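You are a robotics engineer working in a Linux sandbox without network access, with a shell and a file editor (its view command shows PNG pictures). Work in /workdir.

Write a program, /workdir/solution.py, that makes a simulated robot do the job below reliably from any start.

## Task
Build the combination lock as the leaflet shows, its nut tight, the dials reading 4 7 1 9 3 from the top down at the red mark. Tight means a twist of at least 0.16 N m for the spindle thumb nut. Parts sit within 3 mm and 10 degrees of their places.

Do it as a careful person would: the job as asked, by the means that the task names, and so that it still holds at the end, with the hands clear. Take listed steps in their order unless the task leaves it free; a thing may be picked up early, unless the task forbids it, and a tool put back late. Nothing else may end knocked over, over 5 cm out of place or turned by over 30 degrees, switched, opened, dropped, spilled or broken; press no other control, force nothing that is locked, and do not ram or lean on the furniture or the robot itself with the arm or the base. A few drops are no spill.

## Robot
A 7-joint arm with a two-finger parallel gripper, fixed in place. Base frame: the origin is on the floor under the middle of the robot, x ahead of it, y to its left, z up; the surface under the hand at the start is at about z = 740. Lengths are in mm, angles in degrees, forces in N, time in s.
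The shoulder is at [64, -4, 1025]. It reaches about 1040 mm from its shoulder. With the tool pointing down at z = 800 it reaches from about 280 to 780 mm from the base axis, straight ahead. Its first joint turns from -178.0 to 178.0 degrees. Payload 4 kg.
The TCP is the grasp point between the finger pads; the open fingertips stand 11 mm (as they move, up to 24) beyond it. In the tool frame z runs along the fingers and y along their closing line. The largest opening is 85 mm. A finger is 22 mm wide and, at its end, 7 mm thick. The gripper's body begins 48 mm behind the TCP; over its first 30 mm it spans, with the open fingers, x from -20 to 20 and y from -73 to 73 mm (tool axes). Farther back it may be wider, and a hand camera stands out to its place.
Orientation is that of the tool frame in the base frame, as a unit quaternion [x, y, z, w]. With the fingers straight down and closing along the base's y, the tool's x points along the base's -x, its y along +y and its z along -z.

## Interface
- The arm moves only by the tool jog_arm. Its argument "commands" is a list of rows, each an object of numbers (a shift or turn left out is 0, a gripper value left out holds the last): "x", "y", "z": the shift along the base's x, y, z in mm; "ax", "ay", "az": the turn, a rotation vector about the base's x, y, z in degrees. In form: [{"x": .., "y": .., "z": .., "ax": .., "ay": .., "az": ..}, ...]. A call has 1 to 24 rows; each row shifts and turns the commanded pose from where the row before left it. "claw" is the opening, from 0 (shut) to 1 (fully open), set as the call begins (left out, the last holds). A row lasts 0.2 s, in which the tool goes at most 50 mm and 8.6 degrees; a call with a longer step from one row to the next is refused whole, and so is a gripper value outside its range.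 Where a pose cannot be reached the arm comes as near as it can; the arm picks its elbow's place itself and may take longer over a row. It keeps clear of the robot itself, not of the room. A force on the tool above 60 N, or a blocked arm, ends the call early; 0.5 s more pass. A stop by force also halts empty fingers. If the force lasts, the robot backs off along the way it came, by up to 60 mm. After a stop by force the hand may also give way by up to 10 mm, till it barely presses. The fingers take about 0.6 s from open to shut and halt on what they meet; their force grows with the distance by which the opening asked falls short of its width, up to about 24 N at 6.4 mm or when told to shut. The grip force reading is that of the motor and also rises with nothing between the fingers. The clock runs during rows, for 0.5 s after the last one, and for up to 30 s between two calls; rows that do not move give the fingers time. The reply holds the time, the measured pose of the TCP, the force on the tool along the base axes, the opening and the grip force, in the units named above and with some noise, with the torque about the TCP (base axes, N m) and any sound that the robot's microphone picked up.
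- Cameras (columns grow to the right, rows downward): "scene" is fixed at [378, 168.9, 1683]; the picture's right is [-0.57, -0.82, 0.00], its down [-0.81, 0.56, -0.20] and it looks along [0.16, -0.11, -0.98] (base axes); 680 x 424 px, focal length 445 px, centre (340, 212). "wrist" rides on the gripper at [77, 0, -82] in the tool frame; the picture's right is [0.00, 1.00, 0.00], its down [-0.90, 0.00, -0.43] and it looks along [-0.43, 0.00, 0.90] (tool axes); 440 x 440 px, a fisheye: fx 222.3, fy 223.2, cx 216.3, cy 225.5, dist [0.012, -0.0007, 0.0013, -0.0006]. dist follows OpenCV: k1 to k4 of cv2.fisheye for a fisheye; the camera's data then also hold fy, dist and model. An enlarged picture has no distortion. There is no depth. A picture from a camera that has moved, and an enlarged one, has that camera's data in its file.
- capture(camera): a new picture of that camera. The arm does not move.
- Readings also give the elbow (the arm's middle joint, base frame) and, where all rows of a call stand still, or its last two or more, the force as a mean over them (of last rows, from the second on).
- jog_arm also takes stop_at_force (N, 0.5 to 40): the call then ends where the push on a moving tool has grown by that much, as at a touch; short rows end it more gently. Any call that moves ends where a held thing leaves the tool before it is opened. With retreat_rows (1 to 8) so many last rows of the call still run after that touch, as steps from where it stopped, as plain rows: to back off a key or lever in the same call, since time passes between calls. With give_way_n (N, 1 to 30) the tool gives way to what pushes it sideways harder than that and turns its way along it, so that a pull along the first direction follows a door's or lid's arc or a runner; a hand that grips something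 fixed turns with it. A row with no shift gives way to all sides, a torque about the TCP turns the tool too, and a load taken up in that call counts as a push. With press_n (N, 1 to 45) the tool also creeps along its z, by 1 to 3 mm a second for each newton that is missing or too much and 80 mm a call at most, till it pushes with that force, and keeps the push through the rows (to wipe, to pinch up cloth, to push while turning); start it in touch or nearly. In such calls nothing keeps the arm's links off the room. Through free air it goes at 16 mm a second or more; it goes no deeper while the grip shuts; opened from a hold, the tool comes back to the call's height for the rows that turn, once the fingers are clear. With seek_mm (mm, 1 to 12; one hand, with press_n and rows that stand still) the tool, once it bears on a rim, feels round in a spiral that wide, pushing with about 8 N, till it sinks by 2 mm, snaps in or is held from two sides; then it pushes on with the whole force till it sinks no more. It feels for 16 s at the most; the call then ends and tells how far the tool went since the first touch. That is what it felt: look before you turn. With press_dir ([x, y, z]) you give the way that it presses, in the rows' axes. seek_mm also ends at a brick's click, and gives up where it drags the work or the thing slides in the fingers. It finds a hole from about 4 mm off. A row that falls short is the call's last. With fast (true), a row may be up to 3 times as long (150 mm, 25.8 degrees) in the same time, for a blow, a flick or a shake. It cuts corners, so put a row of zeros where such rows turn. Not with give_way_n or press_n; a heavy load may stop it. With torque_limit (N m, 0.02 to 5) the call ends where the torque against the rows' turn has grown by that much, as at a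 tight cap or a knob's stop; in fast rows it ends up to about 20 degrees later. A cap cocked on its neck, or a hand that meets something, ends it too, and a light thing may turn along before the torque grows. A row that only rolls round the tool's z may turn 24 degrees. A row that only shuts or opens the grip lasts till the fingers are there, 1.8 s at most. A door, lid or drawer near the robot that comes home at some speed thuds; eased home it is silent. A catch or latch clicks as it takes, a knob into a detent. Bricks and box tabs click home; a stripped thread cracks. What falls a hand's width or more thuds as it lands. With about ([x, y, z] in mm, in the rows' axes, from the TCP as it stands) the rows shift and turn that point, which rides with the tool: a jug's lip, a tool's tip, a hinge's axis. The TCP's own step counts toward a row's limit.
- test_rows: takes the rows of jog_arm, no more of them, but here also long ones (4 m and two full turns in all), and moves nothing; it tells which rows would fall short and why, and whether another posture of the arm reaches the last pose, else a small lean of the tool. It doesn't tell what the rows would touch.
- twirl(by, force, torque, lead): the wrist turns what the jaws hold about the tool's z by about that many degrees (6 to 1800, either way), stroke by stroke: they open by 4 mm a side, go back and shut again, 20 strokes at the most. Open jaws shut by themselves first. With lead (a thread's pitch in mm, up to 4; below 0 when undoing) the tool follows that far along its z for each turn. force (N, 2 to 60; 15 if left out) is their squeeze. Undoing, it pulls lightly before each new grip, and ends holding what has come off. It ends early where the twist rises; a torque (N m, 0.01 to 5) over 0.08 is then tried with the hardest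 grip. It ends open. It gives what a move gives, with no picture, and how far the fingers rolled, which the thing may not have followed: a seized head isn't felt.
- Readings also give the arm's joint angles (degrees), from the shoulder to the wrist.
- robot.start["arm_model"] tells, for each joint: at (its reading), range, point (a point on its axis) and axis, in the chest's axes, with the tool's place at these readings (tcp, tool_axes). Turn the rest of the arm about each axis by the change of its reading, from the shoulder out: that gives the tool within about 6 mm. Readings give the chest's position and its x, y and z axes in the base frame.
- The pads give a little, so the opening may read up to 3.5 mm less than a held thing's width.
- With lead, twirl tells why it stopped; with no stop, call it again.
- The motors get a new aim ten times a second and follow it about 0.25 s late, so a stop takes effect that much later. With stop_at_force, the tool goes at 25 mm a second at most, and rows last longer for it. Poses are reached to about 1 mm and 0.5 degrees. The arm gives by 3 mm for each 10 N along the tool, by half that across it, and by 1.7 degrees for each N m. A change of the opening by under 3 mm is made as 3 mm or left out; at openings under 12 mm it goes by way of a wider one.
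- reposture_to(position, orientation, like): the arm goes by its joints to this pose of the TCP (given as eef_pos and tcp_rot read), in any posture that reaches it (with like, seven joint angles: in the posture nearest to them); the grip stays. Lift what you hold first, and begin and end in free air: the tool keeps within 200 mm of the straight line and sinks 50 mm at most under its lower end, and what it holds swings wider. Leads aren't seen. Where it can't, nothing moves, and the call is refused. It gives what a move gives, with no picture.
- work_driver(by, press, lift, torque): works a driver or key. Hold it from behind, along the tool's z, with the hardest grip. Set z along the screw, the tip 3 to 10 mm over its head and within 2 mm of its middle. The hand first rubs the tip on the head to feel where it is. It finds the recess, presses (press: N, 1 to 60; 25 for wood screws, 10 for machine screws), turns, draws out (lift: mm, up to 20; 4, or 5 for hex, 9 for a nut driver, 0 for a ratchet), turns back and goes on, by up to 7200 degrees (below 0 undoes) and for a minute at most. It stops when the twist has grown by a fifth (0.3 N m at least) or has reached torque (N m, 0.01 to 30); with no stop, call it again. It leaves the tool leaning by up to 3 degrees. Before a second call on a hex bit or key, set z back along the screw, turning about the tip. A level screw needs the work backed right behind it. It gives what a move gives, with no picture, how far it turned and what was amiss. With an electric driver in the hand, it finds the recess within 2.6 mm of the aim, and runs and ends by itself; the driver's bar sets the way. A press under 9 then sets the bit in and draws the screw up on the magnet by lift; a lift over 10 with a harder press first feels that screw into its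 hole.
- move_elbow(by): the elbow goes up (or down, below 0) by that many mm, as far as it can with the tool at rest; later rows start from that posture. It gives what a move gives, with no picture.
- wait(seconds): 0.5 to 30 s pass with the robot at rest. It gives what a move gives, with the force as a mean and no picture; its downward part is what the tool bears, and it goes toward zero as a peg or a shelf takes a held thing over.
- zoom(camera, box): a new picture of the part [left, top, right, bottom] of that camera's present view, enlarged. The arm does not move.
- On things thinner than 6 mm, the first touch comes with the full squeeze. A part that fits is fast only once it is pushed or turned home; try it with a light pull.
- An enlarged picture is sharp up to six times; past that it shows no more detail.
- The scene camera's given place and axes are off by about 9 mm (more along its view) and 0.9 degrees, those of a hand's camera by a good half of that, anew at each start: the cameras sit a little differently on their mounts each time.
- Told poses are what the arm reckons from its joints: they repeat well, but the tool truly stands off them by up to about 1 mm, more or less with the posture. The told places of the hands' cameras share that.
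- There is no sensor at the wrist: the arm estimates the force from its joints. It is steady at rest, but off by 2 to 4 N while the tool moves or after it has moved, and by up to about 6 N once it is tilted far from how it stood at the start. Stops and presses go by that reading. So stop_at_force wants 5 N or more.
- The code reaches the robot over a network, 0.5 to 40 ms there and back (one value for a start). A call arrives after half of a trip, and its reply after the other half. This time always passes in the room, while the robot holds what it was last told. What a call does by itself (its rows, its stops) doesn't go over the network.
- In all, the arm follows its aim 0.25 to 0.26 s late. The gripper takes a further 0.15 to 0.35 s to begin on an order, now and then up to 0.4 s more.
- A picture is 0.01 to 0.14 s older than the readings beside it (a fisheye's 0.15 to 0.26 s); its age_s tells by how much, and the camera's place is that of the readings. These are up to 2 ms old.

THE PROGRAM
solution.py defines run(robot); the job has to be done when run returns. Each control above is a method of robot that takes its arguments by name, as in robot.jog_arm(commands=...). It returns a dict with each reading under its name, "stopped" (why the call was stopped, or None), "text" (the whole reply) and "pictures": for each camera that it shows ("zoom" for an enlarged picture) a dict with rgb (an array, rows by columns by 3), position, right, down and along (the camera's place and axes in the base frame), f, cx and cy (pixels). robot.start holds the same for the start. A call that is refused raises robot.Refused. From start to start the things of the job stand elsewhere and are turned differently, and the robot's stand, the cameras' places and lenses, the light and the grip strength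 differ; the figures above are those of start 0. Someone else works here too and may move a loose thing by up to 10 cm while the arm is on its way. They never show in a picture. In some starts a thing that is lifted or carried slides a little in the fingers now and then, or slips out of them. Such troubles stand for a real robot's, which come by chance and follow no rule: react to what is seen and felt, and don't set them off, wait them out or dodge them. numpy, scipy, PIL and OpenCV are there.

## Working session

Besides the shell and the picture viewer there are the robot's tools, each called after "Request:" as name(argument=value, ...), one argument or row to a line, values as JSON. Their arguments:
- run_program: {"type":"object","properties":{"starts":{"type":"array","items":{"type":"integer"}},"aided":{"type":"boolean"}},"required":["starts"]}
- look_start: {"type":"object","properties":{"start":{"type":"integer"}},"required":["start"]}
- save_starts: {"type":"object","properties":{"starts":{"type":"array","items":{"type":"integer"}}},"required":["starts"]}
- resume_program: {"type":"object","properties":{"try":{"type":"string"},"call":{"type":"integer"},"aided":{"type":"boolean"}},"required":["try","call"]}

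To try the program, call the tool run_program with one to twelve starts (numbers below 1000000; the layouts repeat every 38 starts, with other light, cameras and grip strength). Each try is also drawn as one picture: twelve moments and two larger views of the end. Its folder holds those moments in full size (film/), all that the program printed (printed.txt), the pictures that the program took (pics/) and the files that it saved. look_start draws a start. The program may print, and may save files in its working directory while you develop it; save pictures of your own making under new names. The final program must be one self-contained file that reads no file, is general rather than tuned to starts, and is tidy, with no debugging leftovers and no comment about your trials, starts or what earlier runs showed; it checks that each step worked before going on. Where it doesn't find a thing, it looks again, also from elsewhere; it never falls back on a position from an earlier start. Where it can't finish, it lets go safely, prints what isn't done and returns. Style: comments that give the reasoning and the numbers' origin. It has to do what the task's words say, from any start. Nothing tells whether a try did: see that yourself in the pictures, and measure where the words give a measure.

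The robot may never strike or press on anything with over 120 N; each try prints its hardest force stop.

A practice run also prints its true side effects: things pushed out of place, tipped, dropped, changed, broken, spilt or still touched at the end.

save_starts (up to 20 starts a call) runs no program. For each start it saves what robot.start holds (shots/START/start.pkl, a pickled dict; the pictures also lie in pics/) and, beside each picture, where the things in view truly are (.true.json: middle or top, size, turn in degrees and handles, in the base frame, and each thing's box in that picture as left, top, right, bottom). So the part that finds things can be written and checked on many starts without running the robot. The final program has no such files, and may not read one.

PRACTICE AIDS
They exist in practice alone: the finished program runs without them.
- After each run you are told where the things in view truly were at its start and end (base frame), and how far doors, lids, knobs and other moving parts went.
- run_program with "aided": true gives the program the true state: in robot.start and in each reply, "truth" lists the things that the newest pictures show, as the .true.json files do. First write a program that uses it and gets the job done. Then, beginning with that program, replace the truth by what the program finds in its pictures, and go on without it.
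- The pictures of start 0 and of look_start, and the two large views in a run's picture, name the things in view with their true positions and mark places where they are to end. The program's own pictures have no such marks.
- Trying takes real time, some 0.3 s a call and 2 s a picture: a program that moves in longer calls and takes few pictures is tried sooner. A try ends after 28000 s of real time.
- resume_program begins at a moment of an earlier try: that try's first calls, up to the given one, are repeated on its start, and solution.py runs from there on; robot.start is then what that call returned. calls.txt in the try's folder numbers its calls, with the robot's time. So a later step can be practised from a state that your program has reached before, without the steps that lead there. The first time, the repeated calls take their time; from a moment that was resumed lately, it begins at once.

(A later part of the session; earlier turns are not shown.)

```bash
cd /workdir && cat src/c_arm.py
```

```text
# ---------------------------------------------------------------------------------- the arm

class Trouble(Exception):
    """A step went wrong in a way that a fresh look and another go may mend."""


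class Slipped(Trouble):
    """The part has left the fingers."""


class GiveUp(Exception):
    """The job can't be finished."""


WIDE = 85.0         # the largest opening
THINNEST = 17.0     # every part is wider than this, and the spindle with its key is narrower
EASY = ((19, 137), (-135, 135), (14, 108), (-165, 165))     # the ranges used of the last four joints


def tool_pose(position, yaw, lean=(0, 0, 0)):
    """The tool pointing down with its camera toward the heading `yaw`, then leant."""
    return pose(position, lean) @ spin(yaw) @ FLIP


def lean_and_yaw(tool):
    lean = swing(UP, -tool[:3, 2])
    return lean, heading((pose(turn=-lean) @ tool)[:3, 0])


class Arm:
    """Moves the tool and takes pictures with the hand camera."""

    def __init__(self, robot):
        self.robot, self.holding = robot, False
        self.note(robot.start, lost_aim=True)
        model = robot.start["arm_model"]
        points = np.array(model["point"])
        chest = np.array(robot.start["chest axes"]).T
        self.shoulder = robot.start["chest position"] + chest @ (points[0, 0], points[0, 1], points[1, 2])
        self.upper, self.fore = norm(points[3] - points[1]), norm(points[5] - points[3])
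        self.hand = norm(model["tcp"] - points[5])
        # 12 mm short of straight the elbow is still bent by 20 degrees, and forces read well.
        self.stretch = self.upper + self.fore - 12
        self.lens = robot.start["pictures"]["wrist"]
        self.mount = inv(self.tool) @ camera_of(self.lens)

    def note(self, reading, lost_aim=False):
        """Takes in a reply. Rows count from the commanded pose, so that is tracked beside the measured one."""
        self.reading, self.width = reading, reading["grip_width"]
        self.tool = pose(reading["eef_pos"], Rotation.from_quat(reading["tcp_rot"]).as_rotvec(degrees=True))
        if lost_aim:
            self.aim = self.tool
        if self.holding and self.width < THINNEST:
            self.holding = False
            raise Slipped("the part slipped out of the fingers")
        return reading

    def joints(self, tool):
        """The joint angles for a pose with the elbow straight up, or None if it is out of reach."""
        wrist = tool[:3, 3] - self.hand * tool[:3, 2] - self.shoulder
        far = norm(wrist)
        if not abs(self.upper - self.fore) < far < self.upper + self.fore:
            return None
        elbow = 180 - np.degrees(np.arccos((self.upper ** 2 + self.fore ** 2 - far ** 2) / (2 * self.upper * self.fore)))
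        upper = angle_between(UP, wrist) - np.degrees(np.arcsin(self.fore * np.sin(np.radians(elbow)) / far))
        rest = inv(spin(heading(wrist)) @ pose(turn=(0, upper + elbow, 0))) @ tool
        roll, bend, twist = heading(rest[:2, 2]), angle_between(UP, rest[:3, 2]), heading(rest[2, :2] * (-1, 1))
        return np.array([heading(wrist), upper, 0.0, elbow, -roll, bend, wrap(180 - twist)])

    def reaches(self, tool, spare=0):
        """Whether elbow and wrist keep 10 degrees, and `spare` more, off their ends and off being straight."""
        joints = self.joints(tool)
        return joints is not None and all(low + spare < joint < high - spare for joint, (low, high) in zip(joints[3:], EASY))

    def unease(self, tool):
        """A cost for a pose within reach: a wound-up wrist, and above all a nearly straight one, which may turn over."""
        roll, bend, twist = self.joints(tool)[4:]
        return abs(twist) / 40 + max(0, 45 - bend) / 2 + max(0, abs(roll) - 75) / 4

    def drawn_in(self, tool):
        """The pose, moved toward the shoulder as far as it takes to be within the arm's length."""
        wrist = tool[:3, 3] - self.hand * tool[:3, 2] - self.shoulder
        excess = norm(wrist[:2]) - np.sqrt(max(self.stretch ** 2 - wrist[2] ** 2, 1))
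        return shift(*(-max(excess, 0) * unit(wrist[:2]))) @ tool

    def strain(self, way):
        """By how many degrees the wrist would, on this way, come too near an end (175) or needlessly near being straight."""
        joints = np.array([self.reading["joint angles"]] + [self.joints(tool) for tool in way])
        roll, twist = (joints[0, k] + np.cumsum(wrap(np.diff(joints[:, k]))) for k in (4, 6))
        return max(0, np.abs(roll).max() - 150, np.abs(twist).max() - max(170, abs(joints[0, 6])),
                   min(30, joints[1, 5], joints[-1, 5]) - joints[1:, 5].min())

    def route(self, stops):
        """The way through these poses, within reach, and turning the long way round where that spares the wrist."""
        way = []
        for start, goal in zip([self.aim] + stops, stops):
            short, long = (way + [self.drawn_in(tool) for tool in self.path(start, goal, long_way=choice)] for choice in (False, True))
            way = min(short, long, key=self.strain)
        return way

    def path(self, start, goal, step=40.0, long_way=False):
        """Poses, one for each row, on a straight way."""
        (lean0, yaw0), (lean1, yaw1) = lean_and_yaw(start), lean_and_yaw(goal)
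        yaw = wrap(yaw1 - yaw0)
        yaw -= np.copysign(360, yaw) * long_way
        way = goal[:3, 3] - start[:3, 3]
        count = int(np.ceil(max(1, norm(way) / step, (abs(yaw) + norm(lean1 - lean0)) / 7.5)))     # a row may turn 8.6
        return [tool_pose(start[:3, 3] + t * way, yaw0 + t * yaw, lean0 + t * (lean1 - lean0))
                for t in np.arange(1, count + 1) / count]

    def follow(self, poses, **options):
        """Goes through the poses and comes to rest. Returns False if the arm stopped short."""
        for first in range(0, len(poses), 22):
            # Two rows of standing still let the arm catch up before the next picture, which is 0.2 s old.
            batch = poses[first:first + 22]
            batch += [batch[-1]] * 2
            rows = [dict(zip(("x", "y", "z", "ax", "ay", "az"), np.r_[b[:3, 3] - a[:3, 3], turn_between(a, b)].tolist()))
                    for a, b in zip([self.aim] + batch, batch)]
            reading = self.robot.jog_arm(commands=rows, **options)
            self.aim = batch[-1]
            self.note(reading, lost_aim=bool(reading["stopped"]))
            if reading["stopped"] and self.holding:     # if the part has left, the fingers need a moment to show it
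                self.note(self.robot.wait(seconds=1.0))
            if reading["stopped"] or norm(self.tool[:3, 3] - self.aim[:3, 3]) > 6 or norm(turn_between(self.tool, self.aim)) > 3:
                self.aim = self.tool
                return False
        return True

    def move(self, goal, step=40.0, **options):
        return self.follow(self.path(self.aim, goal, step), **options)

    def rise(self, height):
        """Goes straight up to this height, as far as the arm's length allows."""
        return self.aim[2, 3] >= height or self.move(self.drawn_in(shift(z=height - self.aim[2, 3]) @ self.aim), step=15)

    def settle(self, goal, within=0.6):
        """Moves there, and again if the tool is left off by more than friction in the joints explains."""
        for _ in range(3):
            if not self.move(goal):
                raise Trouble("the arm stopped short")
            miss = self.tool[:3, 3] - goal[:3, 3]
            if norm(miss[:2]) < within and abs(miss[2]) < 2 * within:
                return
            self.aim = shift(*(0.7 * miss)) @ self.aim

    def compose(self):
        """In free air: puts the elbow back up, as the plans assume, and drops what the tracked aim has drifted."""
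        if abs(self.reading["joint angles"][2]) > 35:
            top = self.shoulder[2] + self.upper * np.cos(np.radians(self.joints(self.drawn_in(self.tool))[1]))
            self.note(self.robot.move_elbow(by=float(np.clip(top + 5 - self.reading["elbow"][2], 5, 400))))
        if norm(self.tool[:3, 3] - self.aim[:3, 3]) > 1.5 or norm(turn_between(self.tool, self.aim)) > 0.8:
            self.aim = self.tool

    def contorted(self):
        """Whether the arm has got into another posture than the plans assume: elbow down or wrist turned over."""
        joints = self.reading["joint angles"]
        return abs(joints[2]) > 75 or abs(joints[4]) > 160 or joints[5] < 0

    def seek(self):
        """Feels round for the way down, with the lightest push that the force reading can hold."""
        self.note(self.robot.jog_arm(commands=[{}] * 3, press_n=7, seek_mm=2.5, press_dir=[0, 0, -1]), lost_aim=True)

    def open(self, width):
        self.holding = False
        if abs(width - self.width) > 2:
            self.follow([self.aim] * 3, claw=min(width / WIDE, 1.0))

    def shut(self):
        self.follow([self.aim] * 4, claw=0.0)
        self.holding = self.width > THINNEST

    def repose(self, goal, like=None):
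        """Goes by the joints, to the planned posture unless told another. Both ends must be in free air."""
        try:
            self.note(self.robot.reposture_to(
                position=goal[:3, 3].tolist(), orientation=Rotation.from_matrix(goal[:3, :3]).as_quat().tolist(),
                like=(self.joints(goal) if like is None else like).tolist()), lost_aim=True)
        except self.robot.Refused:
            return False
        return True

    def untwist(self):
        """Turns a wrist that has gone over back again; only while it is straight does that not swing the tool about."""
        wrist = apply(self.tool, (0, 0, -self.hand))
        straight = pose(wrist, swing(self.tool[:3, 2], wrist - self.reading["elbow"])) @ shift(*-wrist) @ self.tool
        self.repose(straight, np.multiply(self.reading["joint angles"], (1, 1, 1, 1, 1, 0, 1)))
        self.repose(straight, self.joints(straight) * (1, 1, 1, 1, 0, 1, 0) + (0, 0, 0, 0, 0, 0, wrap(self.joints(straight)[[4, 6]].sum())))

    def look(self, point, half):
        """An enlarged picture of what lies within `half` mm of a point."""
        camera = self.tool @ self.mount
        local = apply(inv(camera), point)
        off_axis = np.radians(angle_between(UP, local))
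        # A fisheye's radius grows with the angle; its small distortion doesn't matter for aiming.
        middle = np.array([self.lens["cx"], self.lens["cy"]]) + self.lens["f"] * off_axis * unit(local[:2])
        size = self.lens["f"] * np.arctan(half / norm(local))
        middle = np.clip(middle, size, np.array(self.lens["rgb"].shape[1::-1]) - size)
        picture = self.robot.zoom(camera="wrist", box=np.r_[middle - size, middle + size].tolist())["pictures"]["zoom"]
        return View(picture["rgb"], camera, picture["f"], (picture["cx"], picture["cy"]))


def camera_of(picture):
    axes = Rotation.from_matrix(np.c_[picture["right"], picture["down"], picture["along"]])
    return pose(picture["position"], axes.as_rotvec(degrees=True))


# ---------------------------------------------------------------------------------- keeping clear

def fingertips(width):
    """How far the fingertips stand beyond the TCP; found by touching down at these openings."""
    return float(np.interp(width, (0, 21, 32, 39, 47, 59, 85), (23.9, 24.1, 23.5, 22.9, 21.6, 19.3, 11.0)))


PALM = 48.0     # the gripper's body begins this far behind the TCP
PAD = 11.0      # half a finger's width


def box_points(x, y, z, gap):
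    """Points all over a box's faces, at most `gap` apart."""
    axes = [np.linspace(low, high, int(np.ceil(abs(high - low) / gap)) + 1) for low, high in (x, y, z)]
    grid = np.stack(np.meshgrid(*axes, indexing="ij"), axis=-1)
    skin = np.ones(grid.shape[:3], bool)
    skin[1:-1, 1:-1, 1:-1] = False
    return grid[skin]


# The hand behind the fingers in tool axes, from side views of it, with some 4 mm to spare:
# body, cable box, camera, camera housing, and the round coupling and wrist.
HAND = np.vstack([box_points((-22, 22), (-75, 75), (-PALM, -90), 12), box_points((-64, -35), (-24, 24), (-81, -134), 12),
                  box_points((40, 108), (-19, 19), (-72, -122), 12), box_points((40, 85), (-52, 52), (-110, -172), 18)]
                 + [arc(42 if z > -130 else 52, z, 20)[:, :3] for z in (-76, -100, -130, -160, -200, -250, -310, -360)])


def tips(width):
    """The corners of the two fingertips."""
    return np.array(list(product((-PAD, PAD), (-width / 2 - 7.5, width / 2 + 7.5), [fingertips(width)])))


def hand_points(width):
    """Points all over the hand at this opening: pad, the finger's thicker root and its links, on each side."""
    tip, gap = fingertips(width), width / 2
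    finger = np.vstack([box_points((-PAD, PAD), (gap, gap + 7.5), (tip, tip - 8), 5.5),
                        box_points((-PAD, PAD), (gap, gap + 14), (tip - 10, tip - 36), 9),
                        box_points((-20, 20), (gap + 4, 74), (tip - 38, -PALM), 12)])
    return np.vstack([finger, finger * (1, -1, 1), HAND])


def box_distance(points, low, high):
    outside = np.maximum(np.array(low) - points, points - high)
    return norm(outside.clip(0, None), axis=1) + outside.max(axis=1).clip(None, 0)


def post_distance(points, middle, radius, top):
    return np.maximum(norm(points[:, :2] - middle[:2], axis=1) - radius, points[:, 2] - top)


class Part:
    """A loose part, where it was last seen."""

    def __init__(self, kind, frame):
        self.kind, self.frame, self.failures = kind, frame, 0

    @property
    def middle(self):
        return self.frame[:3, 3]


def half_height(kind, frame):
    """How far a part in this pose reaches above and below its middle."""
    upright = min(abs(frame[2, 2]), 1.0)
    return upright * kind.height / 2 + np.sqrt(1 - upright ** 2) * kind.radius


class Room:
    """What has been found on the table, and whether the hand keeps clear of it."""

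    def __init__(self, spindle):
        self.spindle = spindle
        self.stack = 0.0                # how high the spindle is filled
        self.parts = []
        self.leaflet = BOARD_HALF[0]    # x of its foot in the board's frame; till it is seen, as near as it could be

    @property
    def board(self):
        """The board's frame: on its top, x along its short side, away from the robot."""
        return self.spindle @ shift(z=BOARD_Z) @ spin(0 if self.spindle[:2, 0] @ self.spindle[:2, 3] > 0 else 180)

    @property
    def floors(self):
        """The heights that a part may lie on: table, board and block."""
        return self.spindle[2, 3] + np.array([UNDER_Z, BOARD_Z, BLOCK_Z])

    @property
    def cruise(self):
        """A TCP height at which the fingertips and a held part pass 20 mm over the spindle."""
        return self.spindle[2, 3] + 55

    def off_axis(self, point):
        return norm(point[:2] - self.spindle[:2, 3])

    def lies_flat(self, kind, frame):
        """Whether a measured pose is, within its errors, that of a part lying on a face."""
        return abs(frame[2, 2]) > np.cos(np.radians(5)) and np.abs(frame[2, 3] - kind.height / 2 - self.floors).min() < 3

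    def laid(self, kind, frame, eye):
        """A measured pose, made exact if the part lies flat: one view tells the distance worst."""
        if not self.lies_flat(kind, frame):
            return frame
        z = min(self.floors + kind.height / 2, key=lambda z: abs(z - frame[2, 3]))
        exact = turned(frame, swing(frame[:3, 2], np.sign(frame[2, 2]) * UP))
        exact[:3, 3] = eye + (frame[:3, 3] - eye) * (z - eye[2]) / (frame[2, 3] - eye[2])
        return exact

    def hidden(self, point, eye):
        """Whether the spindle, with all that may be on it, stands between the eye and a part there."""
        point, eye = apply(inv(self.spindle), [point, eye])
        return bool(behind(point[None], eye, FOOT_R + 12, UNDER_Z, SEAT_Z + self.stack)[0]
                    or behind(point[None], eye, SHAFT_R + 10, UNDER_Z, 0)[0])

    def clearance(self, points, ignore=None, spindle=True):
        """The least distance of the points from all things, but for one part; below 0 if inside."""
        on_board, on_spindle = apply(inv(self.board), points), apply(inv(self.spindle), points)
        above_table = points[:, 2] - self.floors[0]
        # The leaflet leans back by about 33 degrees; 27 is taken, to be safe.
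        gaps = [above_table, (self.leaflet - on_board[:, 0]) * 0.89 + above_table * 0.45, TABLE_HALF - 20 - np.abs(on_board[:, 1]),
                box_distance(on_board, (-BOARD_HALF[0], -BOARD_HALF[1], -50), (*BOARD_HALF, 0)),
                box_distance(on_spindle, (-BLOCK_HALF[0] - 1, -BLOCK_HALF[1] - 1, UNDER_Z), (*np.add(BLOCK_HALF, 1), BLOCK_Z)),
                box_distance(on_spindle, (-12, 0, UNDER_Z), (12, BLOCK_HALF[1] + 19, BLOCK_Z))]     # the block's knob
        if spindle:     # kept off more widely, as the hand's points are up to 12 mm apart
            loop = np.array([SHACKLE_X, 0])
            gaps += [post_distance(on_spindle, np.zeros(2), 14, 4),
                     post_distance(on_spindle, np.zeros(2), FOOT_R + 5, SEAT_Z + self.stack + 3),
                     post_distance(on_spindle, loop, SHACKLE_R + 5, SEAT_Z + (self.stack if self.stack > 5 * LEVEL else 0))]
        gaps += [post_distance(points, part.middle, part.kind.span + 1, part.middle[2] + half_height(part.kind, part.frame) + 1)
                 for part in self.parts if part is not ignore]
        return min(gap.min() for gap in gaps)
```

```bash
cd /workdir && sed -n 1,350p src/d_job.py
```

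```text
# ---------------------------------------------------------------------------------- looking round

HIGH = TABLE_Z + 330.0      # the leaflet, the tallest thing, is 265 mm high
TILE = 200.0                # between pictures from above; each shows about 300 mm


class Scout:
    """Carries the hand about, clear of all things, and finds the spindle and the parts."""

    def __init__(self, arm):
        self.arm, self.room = arm, None

    def travel(self, goal):
        """Goes straight there if that is clear, else over the top of the spindle."""
        arm, room = self.arm, self.room
        arm.compose()
        if arm.contorted():
            self.go_home(heading(arm.tool[:3, 3]))
        points = hand_points(arm.width)
        if arm.holding:     # the collar's loop reaches farthest
            points = np.vstack([points, arc(COLLAR.span, fingertips(arm.width) + 5, 16)[:, :3]])
        margin = min(12, *(room.clearance(apply(end, points)) - 1 for end in (arm.aim, goal)))
        for upright, height in product((False, True), (0, room.floors[1] + 100, room.cruise, room.cruise + 50)):
            up, over = (arm.drawn_in(shift(z=max(0, height - end[2, 3])) @ end) for end in (arm.aim, goal))
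            # Going straight from one lean to another can pass through a straight wrist, which then turns over.
            between = [arm.drawn_in(turned(end, -lean_and_yaw(end)[0])) for end in (up, over) if upright]
            way = arm.route([up, *between, over, goal])
            halfway = [shift(*(b[:3, 3] - a[:3, 3]) / 2) @ a for a, b in zip([arm.aim] + way, way)]
            if arm.strain(way) < 3 and all(room.clearance(apply(p, points)) > margin for p in way + halfway):
                break
        if not arm.follow(way):
            raise Trouble("the arm stopped on its way")
        arm.compose()

    def overhead(self, point, z):
        """A pose at this height with the camera over the point, on the side away from the robot."""
        return self.arm.drawn_in(tool_pose((*point[:2], z), heading(point - self.arm.shoulder)) @ shift(x=-self.arm.mount[0, 3]))

    def go_home(self, toward):
        """Takes up the plain posture, near the robot and high over all things."""
        arm, home = self.arm, spin(toward) @ tool_pose((460, 0, HIGH), 0)
        arm.rise(HIGH)
        if not arm.repose(home):
            arm.follow(arm.route([home]))
        if arm.contorted():
            arm.untwist()
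            if not arm.repose(home):
                raise Trouble("the arm doesn't get to its resting place")

    def find_spindle(self, scene):
        """Looks over the green board that the scene camera shows, and failing that all over the table."""
        seen = find_green(View(scene["rgb"], camera_of(scene), scene["f"], (scene["cx"], scene["cy"])))
        places = [] if seen is None else [seen]
        places += [apply(spin(toward), (600, 0, TABLE_Z)) for toward in (0, 30, -30, 60, -60)]
        self.go_home(heading(places[0]))
        for place in places:
            for _ in range(3):
                self.arm.move(self.overhead(place, HIGH))
                view = self.arm.look(place, 230)
                score, guess = find_block(view, place)
                if score > 0.35 and self.calibrate(guess):
                    return
                self.arm.rise(HIGH)
                place = find_green(view)
                if place is None:
                    break
        raise GiveUp("the spindle wasn't found")

    def calibrate(self, guess):
        """Finds the spindle's pose and the camera's true place on the hand from views all round."""
        arm, tools, views = self.arm, [], []
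        self.room = Room(guess)
        outward = heading(guess[:3, 3] - arm.shoulder)
        # Turning the hand tells the camera's place across it, and leaning tells its place along it.
        for yaw, lean, toward in ((0, 0, 0), (-90, 0, 0), (-90, 18, 180), (90, 20, -90), (90, 20, 110), (145, 0, 0), (145, 22, 180)):
            tool = arm.drawn_in(tool_pose(guess[:3, 3] - 40 * UP, outward + yaw, leaning(lean, outward + toward)) @ shift(z=-95))
            if arm.reaches(tool) and self.room.clearance(apply(tool, hand_points(arm.width))) > 12:
                self.travel(tool)
                tools.append(arm.tool)
                views.append(arm.look(guess[:3, 3] - 45 * UP, 55))
        if len(views) < 4:
            return False
        matches = [inv(view.camera) @ view.redrawn(guess[:3, 3] - 60 * UP, 75, 0.5).best_shift(
            spindle_outline(eye_in(view, guess)), guess, 14)[1] for view in views]

        def placed(x, i):
            return inv(tools[i] @ arm.mount @ pose(x[:3], x[3:6])) @ guess @ pose(x[6:9], (0, 0, x[9]))

        # The camera is told to within 5 mm and 0.6 degrees.
        x = fit_edges(views, spindle_outline, placed, (5, 5, 5, 0.6, 0.6, 0.6, 10, 10, 5, 3),
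                      (2, 2, 1.5, 1, 0.7, 0.5, 0.4, 0.4), matches)
        mount, spindle = arm.mount @ pose(x[:3], x[3:6]), guess @ pose(x[6:9], (0, 0, x[9]))
        for view, tool in zip(views, tools):
            view.camera = tool @ mount
        if np.median([view.agreement(spindle_outline(eye_in(view, spindle)), spindle) for view in views]) < 0.45:
            return False
        red = sum(redness(view, spindle, (FOOT_R, FOOT_R), (SEAT_Z - 3, SEAT_Z)) for view in views)
        arm.mount, self.room.spindle = mount, spindle @ spin(0 if red[0] > red[180] else 180)
        return True

    def find_leaflet(self):
        """Measures how much bare wood lies between the board and the leaflet's foot."""
        room = self.room
        edge = apply(room.board, (BOARD_HALF[0], 0, 0))
        self.travel(self.overhead(apply(room.board, (BOARD_HALF[0] - 70, 0, 0)), room.cruise))
        x, y = np.meshgrid(BOARD_HALF[0] + np.arange(4.0, 80.0), np.arange(-60.0, 61.0, 4))
        points = apply(room.board, np.dstack([x, y, np.full(x.shape, UNDER_Z - BOARD_Z)]))
        wood = wooden(self.arm.look(edge, 100).colours(points)).mean(axis=0) > 0.3     # glare bleaches some
        room.leaflet = BOARD_HALF[0] + 2 + np.cumprod(wood).sum()

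    def tiles(self, focus, offset):
        """Places to look at from above that cover the table in front of the leaflet, nearest the focus first."""
        room = self.room
        start = apply(inv(room.board), focus) + offset
        last = np.array([room.leaflet - 70, TABLE_HALF - 160])     # with the camera here, the hand still has room
        grid = [start[:2] + TILE * np.array(step) for step in product(range(-6, 7), repeat=2)]
        grid = [(min(x, last[0]), np.clip(y, -last[1], last[1]), 0) for x, y in grid if x < last[0] + 150 and abs(y) < last[1] + 150]
        places = [p for p in apply(room.board, grid) if 300 < norm((p - self.arm.shoulder)[:2]) < 900 and p[0] > 250]
        return sorted(places, key=lambda place: norm(place - focus))

    def survey(self, focus, needed):
        """Looks over the table, from the focus outward, till as many parts of each kind are known as needed."""
        room, examined = self.room, []

        def missing():
            return [kind for kind in KINDS if sum(part.kind is kind for part in room.parts) < needed.count(kind)]

        def examine(spots):
            for _, point in sorted(spots, key=lambda spot: -spot[0]):
                if (missing() and all(norm((point - part.middle)[:2]) > part.kind.span + 5 for part in room.parts)
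                        and all(norm(point - other) > 15 for other in examined)):
                    examined.append(point)
                    self.identify(point, missing())

        for offset in (0.0, TILE / 2):      # the second round sees each place from another side
            doubtful = []
            for place in self.tiles(focus, offset):
                if not missing():
                    return
                self.arm.open(WIDE)
                self.travel(self.overhead(place, room.cruise))
                view = self.arm.look(place, 145)
                spots = [(score, point) for score, point in spot_things(view, place + 5 * UP) if point[0] > 250
                         and apply(inv(room.board), point)[0] < room.leaflet - 5 and not room.hidden(point, view.eye)]
                # Parts mostly score over a third; glare, lettering and the block's corners mostly less.
                examine([spot for spot in spots if spot[0] > 0.33])
                doubtful += [spot for spot in spots if spot[0] <= 0.33]
            examine(sorted(doubtful, key=lambda spot: -spot[0])[:20])

    def viewpoints(self, point):
        """Poses for a close look at a point from some 32 degrees off the vertical, the handiest first."""
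        arm, room = self.arm, self.room
        outward, points, options = heading(point - arm.shoulder), hand_points(arm.width), []
        for yaw, lean, far in product(range(-150, 151, 30), (0, 15, 30), (62, 110)):
            tool = tool_pose(point, outward + yaw, leaning(lean, outward + 180)) @ shift(x=8, z=-far)
            eye = (tool @ arm.mount)[:3, 3]
            slant = angle_between(UP, eye - point)
            if 18 < slant < 55 and arm.reaches(tool) and not room.hidden(point, eye) and room.clearance(apply(tool, points)) > 10:
                options.append((abs(slant - 32) + lean / 3 + far / 3 + norm(turn_between(arm.aim, tool)) / 10, tool))
        return [tool for _, tool in sorted(options, key=lambda option: option[0])]

    def identify(self, point, missing):
        """Finds out which part lies at a point, and how: in one look if it lies flat, else from three sides."""
        room, views, best = self.room, [], None
        for tool in self.viewpoints(point):
            eye = (tool @ self.arm.mount)[:3, 3]
            if len(views) < 3 and all(angle_between(eye - point, view.eye - point) > 30 for view in views):
                self.travel(tool)
                views.append(self.arm.look(point, 46))
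                floors = room.floors if room.off_axis(point) < 85 else room.floors[:2]
                best = max((measure_part(views[-1:], kind, [pose((*point[:2], z + kind.height / 2)) for z in floors], 26)
                            for kind in KINDS), key=lambda seen: seen.fit)
                if best.fit > CLEAR_FIT and best.read and room.lies_flat(best.kind, best.frame):
                    break
        else:
            if not views:
                return
            best = max((measure_part(views, kind, all_tilts(point), 26, (4, 4, 4, 8, 8)) for kind in missing),
                       key=lambda seen: seen.fit)
        if best.fit > GOOD_FIT:
            room.parts = [part for part in room.parts if norm(part.middle - best.frame[:3, 3]) > 9]
            room.parts.append(Part(best.kind, room.laid(best.kind, best.frame, views[-1].eye)))

    def inspection_poses(self):
        """Poses for a slanted look at the spindle from different sides, the nearest to the hand's first."""
        arm, room = self.arm, self.room
        yaw, points, chosen = lean_and_yaw(arm.tool)[1], hand_points(arm.width), []
        for offset in sorted(range(-165, 181, 15), key=abs):
            tool = tool_pose(room.spindle[:3, 3] - 40 * UP, yaw + offset, leaning(22, yaw + offset)) @ shift(z=-100)
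            if all(abs(offset - other) > 40 for other in chosen) and arm.reaches(tool, 8) and room.clearance(apply(tool, points)) > 10:
                chosen.append(offset)
                yield tool


# ---------------------------------------------------------------------------------- taking hold

TIP_GAP = 2.2       # the fingertips stay this far above a part's underside: twice the arm's error
SIDE_GAP = 6.0      # between each open finger and the part
HOVER = 20.0        # a held part is measured with its underside this high over the spindle's tip


def held(kind, side, pitch):
    """A part's frame in the tool's, the camera toward the part's heading `side`, pitched between the pads.

    The more the pitch, the nearer the part sits to the pads' lowest corner, so that they keep off the floor.
    """
    sine, cosine, sign = np.sin(np.radians(pitch)), np.cos(np.radians(pitch)), np.copysign(1, pitch)
    corner = np.array([sign * PAD, 0, fingertips(2 * kind.radius)])
    up, inward = np.array([-sine, 0, -cosine]), np.array([-sign * cosine, 0, abs(sine)])
    middle = corner + up * (kind.height / 2 - TIP_GAP) + inward * max(PAD - abs(pitch) / 3, 1.5)
    hold = pose(middle, (0, pitch, 0)) @ FLIP @ spin(-side)
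    if girth(kind, hold) > 2 * kind.radius:     # by body and loop: the pads go midway between the two contacts
        return shift(y=-np.sign(hold[1, 0]) * (kind.radius - SHACKLE_R) / 2) @ hold @ shift(x=-SHACKLE_X / 2)
    return hold


def girth(kind, hold):
    """How wide a part so held is between the pads."""
    across = abs(hold[1, 0])
    return kind.radius + SHACKLE_R - SHACKLE_X * across if kind is COLLAR and across > 0.5 else 2 * kind.radius


def opening(kind, hold):
    return girth(kind, hold) + 2 * SIDE_GAP + (2 if kind is CORE else 0)


def awkwardness(kind, side, pitch):
    """How badly the pads meet a part with the camera toward this side of it; up to 10 it sits firmly."""
    off_keyway = 90 - abs(90 - side % 180)
    if kind is DIAL:        # ten-sided to the touch, with its corners under the digits
        return 2 * abs(18 - (side + 18) % 36)
    if kind is CORE:        # within 38 degrees of the keyway the pads meet the lugs
        return (90 - off_keyway) / 6 if off_keyway > 38 else 40
    if kind is COLLAR and off_keyway >= 20:
        # One pad meets the loop, from 40 degrees on squarely; off the corner of a pitched pad the loop would slide.
        return 50 - off_keyway / 3 if off_keyway > 40 and abs(pitch) <= 30 else np.inf
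    if kind is COLLAR:
        return off_keyway / 6
    return 0


def approach(tool):
    """The way to a hold: along the fingers, and straight down for the last bit, past the board's edge."""
    above = shift(z=12) @ tool
    return [above @ shift(z=-30), above @ shift(z=-15), above, shift(z=6) @ tool, tool]


Step = namedtuple("Step", "kind seat turn name")    # seat: the height of the underside on the spindle


def leaflet_steps():
    for level, digit in enumerate(reversed(CODE)):
        yield Step(CORE, SEAT_Z + level * LEVEL, 0, f"core {level + 1}")
        yield Step(DIAL, SEAT_Z + level * LEVEL, -36 * digit, f"dial {level + 1} (at {digit})")
    yield Step(COLLAR, SEAT_Z + len(CODE) * LEVEL, 0, "end collar")
    yield Step(NUT, THREAD_START_Z, 0, "thumb nut")


class Planner:
    """Chooses holds that the arm reaches and that keep the hand clear."""

    def __init__(self, arm, room):
        self.arm, self.room = arm, room

    def place(self, step, height=None):
        """The step's part on the spindle's axis, in its seat or with its underside at this height."""
        return self.room.spindle @ pose((0, 0, (step.seat if height is None else height) + step.kind.height / 2), (0, 0, step.turn))

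    def room_for(self, tool, kind, hold, part=None):
        """The hand's least clearance on its way to and from a hold; below 0 if it isn't reached."""
        way = approach(tool)
        if not all(self.arm.reaches(p) for p in way[::2]):
            return -1
        points = hand_points(opening(kind, hold))
        points = np.vstack([apply(p, points) for p in way[::2]] + [apply(tool, hand_points(girth(kind, hold)))])
        return self.room.clearance(points, ignore=part)

    def shortfall(self, step, hold):
        """How far above its seat the part has to be let go, for the palm to miss the tip and the fingers the stack."""
        tool = inv(self.room.spindle) @ self.place(step) @ inv(hold)
        palm, fingers = apply(tool, (0, 0, -PALM))[2], apply(tool, tips(girth(step.kind, hold)))[:, 2].min()
        return max(0, 1.5 - palm, 0 if step.kind is NUT else step.seat + 0.5 - fingers)

    def fits_spindle(self, step, hold, spare=-4):
        """Whether a part so held can be measured over the spindle and slid down it, a dial well onto its core."""
        shortfall = self.shortfall(step, hold)
        tools = [self.place(step, height) @ inv(hold) for height in (HOVER, step.seat + shortfall)]
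        return (tilt_of(tools[0] @ FLIP) < (3 if step.kind is NUT else 25)      # twirling goes round the tool's z
                and shortfall < 7 and all(self.arm.reaches(tool, spare) for tool in tools)
                and self.room.clearance(apply(tools[1], hand_points(opening(step.kind, hold))), spindle=False) > 5)

    def holds(self, kind, pitches, worst):
        """(cost, hold) for all ways to hold this kind of part, the cheapest first."""
        costs = [(awkwardness(kind, side, pitch) + abs(pitch) / 2, side, pitch) for side, pitch in product(range(0, 360, 9), pitches)
                 if awkwardness(kind, side, pitch) <= worst]
        return [(cost, held(kind, side, pitch)) for cost, side, pitch in sorted(costs)]

    def best(self, part, holds, suits):
        """The cheapest hold with room for it, counting tight room and an uneasy wrist as costs."""
        best, lowest = None, np.inf
        for cost, hold in holds:
            if cost >= lowest:
                break
            tool = part.frame @ inv(hold)
            gap = self.room_for(tool, part.kind, hold, part)
            if gap > 0.7:
                cost += self.arm.unease(tool) + 15 * max(0, 2 - gap)
                if cost < lowest and suits(hold):
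                    best, lowest = hold, cost
        return best

    def straight_hold(self, part, step):
        """A hold in which a part goes from where it lies to the spindle, or None."""
        if not self.room.lies_flat(part.kind, part.frame):
            return None
        # Pitched more toward the camera, a held part's wall would be out of its sight.
        return self.best(part, self.holds(part.kind, (0, 10, -10, 20), 10), lambda hold: self.fits_spindle(step, hold, 2))

    def spindle_hold(self, part, step):
        """A hold for a part that sits on the spindle, with the last joint as free to turn as can be, or None."""
        lifted = shift(z=self.place(step, HOVER)[2, 3] - part.middle[2]) @ part.frame
        options = [(cost + abs(self.arm.joints(lifted @ inv(hold))[6]) / 10, hold) for cost, hold in self.holds(part.kind, (0, 10), 10)
                   if self.arm.reaches(lifted @ inv(hold)) and self.arm.reaches(part.frame @ inv(hold)) and self.fits_spindle(step, hold)]
        return min(options, key=lambda option: option[0], default=(0, None))[1]

    def moving_hold(self, part):
        """A hold in which a part can be laid on a free spot, right side up or on its way there, or None."""
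        def search(pitches, side_up, most_tilt):
            def suits(hold):
                tool = self.resting_pose(part.kind, hold, part.middle, part)
                return tool is not None and tilt_of(tool @ hold) < most_tilt

            return self.best(part, [(cost, hold @ side_up) for cost, hold in self.holds(part.kind, pitches, 50)], suits)

        pitches = (10, -10, 20, -20, 30, -30, 38, -38, 45, -45)
        hold = search((0, *pitches), np.eye(4), 60) if tilt_of(part.frame) < 100 else None
        if hold is None and tilt_of(part.frame) > 60:
            # The hand leans 60 degrees one way and 44 the other, enough to stand an upturned part on its rim.
            hold = search((38, 43, -45, -52, -60), FLIP, 100)
        if hold is None and tilt_of(part.frame) > 60:   # no room to lean here: it is moved as it is
            hold = search(pitches, FLIP, 181)
        return hold

    def toppling(self, part):
        """The stroke (first and last pose) of the shut fingers that tips a part off its rim, if it can be, right side up."""
        kind, points = part.kind, hand_points(0)
        if abs(tilt_of(part.frame) - 90) > 6:
            return None
```

```bash
cd /workdir && sed -n 351,700p src/d_job.py; cat src/dev.py; cat mk.sh; cat ed.py
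```

```text
        # Best is a free place to land and a flat side of the fingers to push with.
        for gap, side, corner, lean, yaw in product((0, -np.inf), (1, -1), (0, 45), (0, 15, 30, 45), (0, 90, -90, 180)):
            push = -side * unit(part.frame[:3, 2] * (1, 1, 0))
            landing = part.middle + push * (kind.radius + kind.height / 2) + arc(kind.radius, 4 - kind.radius, 12)[:, :3]
            # The fingertips start 5 mm from the face, 6 mm under the top, and go on till it is past its balance.
            tip = part.middle - push * (kind.height / 2 + 5 + PAD) + (kind.radius - 6) * UP
            first = tool_pose(tip, heading(push) + yaw + corner, leaning(lean, heading(self.arm.shoulder - tip))) @ shift(z=-fingertips(0))
            last = shift(*push * (kind.height + 14)) @ first
            if self.room.clearance(landing, ignore=part) > gap and all(
                    self.arm.reaches(tool) and self.room.clearance(apply(tool, points), ignore=part) > 1
                    for tool in (shift(z=30) @ first, first, last)):
                return first, last
        return None

    def resting_pose(self, kind, hold, near, part=None):
        """The tool's pose that lays a held part on a free spot of the board within easy reach, or None."""
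        room = self.room
        spots = [spot for spot in apply(room.board, list(product(range(-100, 81, 45), range(-270, 271, 45), [0])))
                 if room.off_axis(spot) > 125 and 430 < norm((spot - self.arm.shoulder)[:2]) < 660
                 and all(norm(spot - other.middle) > other.kind.span + kind.span + 25 for other in room.parts if other is not part)]
        spots.sort(key=lambda spot: norm(spot - near))
        # Let go leaning by up to 64 degrees, every part falls flat. Failing that, it goes on its rim or upside down.
        for tilt, spot in product((0, 15, 35, 55, 90, 180), spots[:8]):
            options = []
            for turn in range(0, 360, 30):
                tool = spin(turn) @ inv(hold)       # it is tilted about the closing line, to bring the hand up
                frame = turned(spin(turn), tilt * tool[:3, 1] * np.copysign(1, swing(-tool[:3, 2], UP) @ tool[:3, 1]))
                frame[:3, 3] = spot + half_height(kind, frame) * UP
                tool = frame @ inv(hold)
                if kind is COLLAR and frame[2, 0] > 0.3:    # it would land on its loop
                    break
                # Where the part has slid up, the fingertips would touch down first.
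                tool[2, 3] += max(0, spot[2] + 1.5 - apply(tool, tips(girth(kind, hold)))[:, 2].min())
                if tilt_of(tool @ FLIP) < 62 and self.room_for(tool, kind, hold, part) > 0.7:
                    # An upturned part is laid so that the hand can take it leaning across the arm, which it does best.
                    lengthwise = abs(frame[:3, 0] @ unit(spot - self.arm.shoulder)) * (tilt == 180)
                    options.append((self.arm.unease(tool) + 20 * lengthwise, turn, tool))
            if options:
                return min(options)[2]
        return None


# ---------------------------------------------------------------------------------- the job

TWISTS = (0.25, 0.21, 0.18)     # N m, all above the 0.16 asked for; the lower ones in case the pads slip first


class Job:
    """Goes through the leaflet's steps, and mends what goes wrong on the way."""

    def __init__(self, robot):
        self.robot, self.arm = robot, Arm(robot)
        self.scout = Scout(self.arm)
        self.room = self.planner = None
        self.steps = list(leaflet_steps())      # those still to do
        self.hold = None            # the held part's frame in the tool's
        self.goes_left = 0          # how often this hold may still be tried at the spindle
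        self.lost_near = None       # where to begin looking for parts that are unaccounted for
        self.on_spindle = False     # whether the step's part may be on the spindle
        self.felt_seat = False      # whether it was felt to reach its seat

    def build(self):
        self.persist("finding the spindle", self.get_bearings)
        while self.steps:
            step = self.steps[0]
            self.persist(step.name, lambda: self.advance(step))
            self.room.stack = min(step.seat, THREAD_END_Z) + step.kind.height - SEAT_Z
            self.steps.pop(0)

    def persist(self, name, action):
        """Repeats an action till it reports success, backing off after each trouble."""
        troubled = False
        for _ in range(24):
            try:
                if troubled:
                    self.back_off()
                troubled = False
                if action():
                    return
            except (Trouble, self.robot.Refused) as trouble:
                print(f"{name}: {trouble}")
                troubled = True
                if isinstance(trouble, Slipped):
                    self.lost_near = self.arm.tool[:3, 3]
                    self.on_spindle = self.room.off_axis(self.lost_near) < 60
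        raise GiveUp(f"{name}: too many tries")

    def back_off(self):
        """Leaves the spindle, or whatever is under the hand, straight upward."""
        arm = self.arm
        if arm.width <= THINNEST:       # the fingers may have closed on the spindle
            arm.open(THINNEST + 2 * SIDE_GAP)
        if not arm.rise(self.room.cruise if self.room else HIGH) or arm.contorted():
            self.scout.go_home(heading(arm.tool[:3, 3]))

    def get_bearings(self):
        self.scout.find_spindle(self.robot.start["pictures"]["scene"])
        self.scout.find_leaflet()
        self.room = self.scout.room
        self.planner = Planner(self.arm, self.room)
        self.lost_near = apply(self.room.board, (TILE / 2, TILE / 2, 0))
        return True

    def advance(self, step):
        """One go at getting the step's part into its place. True once it is seen to be there."""
        if not self.arm.holding:
            part = self.inspect(step) if self.on_spindle else None
            if part and step.kind is NUT:
                return self.tighten(step, part)
            if part and self.in_place(step, part.frame):
                self.on_spindle = False
                return True
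            self.on_spindle = part is not None
            if not (self.take_off(step, part) if part else self.fetch(step)):
                return False
        if self.goes_left and self.planner.fits_spindle(step, self.hold):
            self.goes_left -= 1
            self.put_on(step)
        else:
            self.set_down(step.kind)
        return False

    def in_place(self, step, frame):
        """Within the task's 3 mm and 10 degrees, with some to spare for the measurement."""
        place = self.planner.place(step)
        return abs(frame[2, 3] - place[2, 3]) < 2.4 and (step.kind is not DIAL or norm(turn_between(place, frame)) < 8)

    def inspect(self, step):
        """The step's part as it sits on the spindle, at whatever height, or None if it isn't on it."""
        kind, felt_seat, self.felt_seat = step.kind, self.felt_seat, False
        lowest = THREAD_END_Z if kind is NUT else step.seat
        guesses = [self.planner.place(step, height) for height in np.arange(lowest, lowest + 13 if felt_seat else 2, 3)]
        middle, span = (guesses[0][:3, 3] + guesses[-1][:3, 3]) / 2, guesses[-1][2, 3] - guesses[0][2, 3]
        self.arm.open(WIDE)
        for tool in islice(self.scout.inspection_poses(), 3):
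            self.scout.travel(tool)
            seen = measure_part([self.arm.look(middle, 24 + span / 2.5)], kind, guesses, 2.5, (0.5, 0.5, 3, 3, 3))
            if seen.fit > FAIR_FIT and seen.frame[2, 3] > guesses[0][2, 3] - 3 and (seen.read or kind is not DIAL):
                return Part(kind, seen.frame)
        return Part(kind, self.planner.place(step)) if felt_seat else None

    def take_off(self, step, part):
        """Lifts a part that sits wrongly off the spindle again."""
        hold, self.goes_left = self.planner.spindle_hold(part, step), 2
        if hold is None:
            raise GiveUp(f"the {step.kind.name} sits wrongly on the spindle and can't be taken off")
        return self.pick(part, hold)

    def fetch(self, step):
        """Takes the handiest part of the step's kind off the table. False if none is held yet."""
        room, planner = self.room, self.planner
        self.scout.survey(self.lost_near, [later.kind for later in self.steps])
        parts = sorted((part for part in room.parts if part.kind is step.kind),
                       key=lambda part: (part.failures, room.off_axis(part.middle)))
        for straight, part in product((True, False), parts):
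            stroke = None if straight else planner.toppling(part)
            if stroke:
                self.topple(part, *stroke)
                return False
            hold = planner.straight_hold(part, step) if straight else planner.moving_hold(part)
            if hold is not None:
                self.goes_left = 2 if straight else 0
                return self.pick(part, hold)
        raise GiveUp(f"no {step.kind.name} " + ("can be reached" if parts else "was found"))

    def topple(self, part, first, last):
        """Tips a part off its rim with the fingertips, and has it looked for anew."""
        arm = self.arm
        arm.open(0)
        self.scout.travel(shift(z=30) @ first)
        self.forget(part.middle, 1)
        if arm.move(first, step=4, stop_at_force=10):
            arm.move(last, step=2, stop_at_force=10)
        arm.rise(self.room.cruise)

    def pick(self, part, hold):
        """Takes a part after a last look. False if it has moved, so that another hold is needed."""
        arm, room, kind = self.arm, self.room, part.kind
        arm.open(opening(kind, hold))
        if self.on_spindle:
            tool = part.frame @ inv(hold)
            way = [shift(z=room.spindle[2, 3] + HOVER + kind.height / 2 - part.middle[2]) @ tool, tool]
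            self.scout.travel(way[0])
        else:
            self.scout.travel(approach(part.frame @ inv(hold))[0])
            view = arm.look(part.middle, kind.radius + 10)
            seen = measure_part([view], kind, [part.frame], 8, (2, 2, 2, 2, 2))
            if seen.fit < FAIR_FIT:
                self.forget(part.middle, 1)
                raise Trouble(f"the {kind.name} isn't where it was")
            before, part.frame = part.frame, room.laid(kind, seen.frame, view.eye)
            if norm(part.middle - before[:3, 3]) > 3 or norm(turn_between(before, part.frame)) > 8:
                return False
            way = approach(part.frame @ inv(hold))[1:]
        arm.settle(way[0])
        part.failures += 1
        if not arm.follow([p for a, b in zip(way, way[1:]) for p in arm.path(a, b, step=4)], stop_at_force=10):
            self.forget(part.middle, 140)       # whatever was shoved here came from up to 100 mm away
            raise Trouble(f"the fingers met something on their way to the {kind.name}")
        arm.shut()
        # The pads give by up to 3.5 mm, and a core's lugs add 4 mm.
        if not -4 < arm.width - girth(kind, hold) < 5:
            arm.open(opening(kind, hold))
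            raise Trouble(f"the fingers didn't close on the {kind.name}")
        self.hold, self.on_spindle = hold, False
        if part in room.parts:
            room.parts.remove(part)
        if not arm.follow([p for a, b in zip(way[::-1], way[-2::-1]) for p in arm.path(a, b, step=8)]):
            raise Trouble(f"the {kind.name} didn't come up freely")
        return True

    def forget(self, point, within):
        """Has the parts round a point looked for anew."""
        self.room.parts = [part for part in self.room.parts if norm(part.middle - point) > within]
        self.lost_near = point

    def set_down(self, kind):
        """Lays the held part on a free spot and looks how it lies."""
        arm = self.arm
        tool = self.planner.resting_pose(kind, self.hold, arm.tool[:3, 3])
        if tool is None:
            raise GiveUp("there is no free spot on the board")
        way = approach(tool)
        self.scout.travel(way[0])
        arm.follow(way[1:3])
        arm.move(shift(z=-1) @ tool, step=2, stop_at_force=7)
        arm.open(opening(kind, self.hold))
        arm.follow(way[-2::-1])
        arm.open(WIDE)
        self.lost_near = (tool @ self.hold)[:3, 3]
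        self.scout.identify(self.lost_near, [kind])

    def put_on(self, step):
        """Measures how the part sits in the fingers, slides it down the spindle and lets go."""
        arm, kind, planner = self.arm, step.kind, self.planner
        self.scout.travel(planner.place(step, HOVER) @ inv(self.hold))
        # Between the pads a part can only slide and pitch.
        guesses = [arm.tool @ turned(self.hold, (0, pitch, 0)) for pitch in (0, -12, 12)]
        seen = measure_part([arm.look(guesses[0][:3, 3], kind.radius + 9)], kind, guesses, 7)
        if seen.fit < FAIR_FIT:
            raise Trouble(f"the {kind.name} can't be made out in the fingers")
        # One picture tells a tilt no better than to 2 degrees, so a smaller one is taken as none.
        tilt = swing(seen.frame[:3, 2], guesses[0][:3, 2])
        self.hold = inv(arm.tool) @ (turned(seen.frame, tilt) if norm(tilt) < 2.5 else seen.frame)
        if not planner.fits_spindle(step, self.hold):
            raise Trouble(f"the {kind.name} has turned in the fingers")

        def tool_at(height):
            return planner.place(step, height) @ inv(self.hold)

        def height():
            return apply(inv(self.room.spindle) @ arm.tool, self.hold[:3, 3])[2] - kind.height / 2

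        lowest = step.seat + planner.shortfall(step, self.hold)
        arm.settle(tool_at(4))
        arm.move(tool_at(lowest - (2 if kind is NUT else 0.3)), step=2.5, stop_at_force=10)
        if height() > lowest + (1.2 if kind is NUT else 2.5):
            arm.seek()
        if height() > lowest + (1.2 if kind is NUT else 2.5):
            raise Trouble(f"the {kind.name} doesn't go down to its seat")
        self.on_spindle = self.felt_seat = True
        if kind is NUT:
            self.twirl(360, TWISTS[0])
        else:
            arm.open(opening(kind, self.hold))
        arm.rise(self.room.cruise)

    def twirl(self, angle, twist):
        """Turns the nut, and tells whether the twist was reached."""
        self.arm.holding = False
        reply = self.arm.note(self.robot.twirl(by=angle, lead=np.copysign(PITCH, angle), torque=twist), lost_aim=True)
        return "twist" in (reply["stopped"] or "")

    def tighten(self, step, nut):
        """Runs the nut down from where it is seen to sit. True once it is down and has twice borne the twist."""
        arm = self.arm
        to_go = apply(inv(self.room.spindle), nut.middle)[2] - NUT.height / 2 - THREAD_END_Z
        hold = self.planner.spindle_hold(Part(NUT, self.planner.place(step)), step)
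        tool = self.planner.place(step, THREAD_END_Z + max(to_go, 0) + 1) @ inv(hold)
        arm.open(opening(NUT, hold))
        self.scout.travel(shift(z=HOVER + 5) @ tool)
        arm.settle(shift(z=NUT.height) @ tool)
        if not arm.move(tool, step=3, stop_at_force=10):
            raise Trouble("the fingers met the nut from above")
        tight = False
        if to_go > 1.5:
            self.twirl(min(900, 360 * to_go / PITCH), TWISTS[0])
        else:
            for twist in TWISTS:
                tight = self.twirl(450 if twist == TWISTS[0] else 90, twist) and self.twirl(90, twist)
                if tight:
                    break
        self.felt_seat = True
        arm.rise(self.room.cruise)
        return tight

    def check(self):
        """Reads the finished lock; returns the names of the dials that don't show their digit at the mark."""
        self.arm.open(WIDE)
        wrong = [step for step in leaflet_steps() if step.kind is DIAL]
        for tool in islice(self.scout.inspection_poses(), 5):      # a dial may hide part of the one under it
            if wrong:
                self.scout.travel(tool)
                view = self.arm.look(apply(self.room.spindle, (0, 0, SEAT_Z + 2.5 * LEVEL)), 36)
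                wrong = [step for step in wrong if norm(turn_between(
                    self.planner.place(step), read_dial(view, self.planner.place(step))[0])) > 10]
        return [step.name for step in wrong]

    def leave(self):
        """Puts down what is held and takes the hand away."""
        try:
            self.back_off()
            if self.arm.holding:
                self.set_down(self.steps[0].kind)
                self.back_off()
            self.arm.open(WIDE)
            if self.room:
                self.scout.travel(self.scout.overhead(0.75 * self.room.spindle[:3, 3], HIGH))
        except (Trouble, GiveUp, self.robot.Refused) as trouble:
            print(f"leaving: {trouble}")


def run(robot):
    job = Job(robot)
    try:
        job.build()
        wrong = job.check()
        print("Not at the red mark: " + ", ".join(wrong) if wrong else "The lock is built and its nut is tight.")
    except (Trouble, GiveUp, robot.Refused) as reason:
        print(f"Stopped, {reason}. Not done: " + (", ".join(step.name for step in job.steps) or "the last check"))
    job.leave()


# ================= development only
import pickle, time
np.set_printoptions(suppress=True, precision=2, linewidth=170)
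LOG = []
def log(*a): print(*a, flush=True)
cat src/a_head.py src/b_vision.py src/c_arm.py src/d_job.py src/dev.py $1 > solution.py
class F:
    def __init__(s,p): s.p=p; s.s=open(p).read()
    def rep(s,a,b,n=1):
        assert s.s.count(a)==n,(a,s.s.count(a))
        s.s=s.s.replace(a,b); open(s.p,'w').write(s.s)
A,B,C,D=(F(f'/workdir/src/{n}.py') for n in ('a_head','b_vision','c_arm','d_job'))
```

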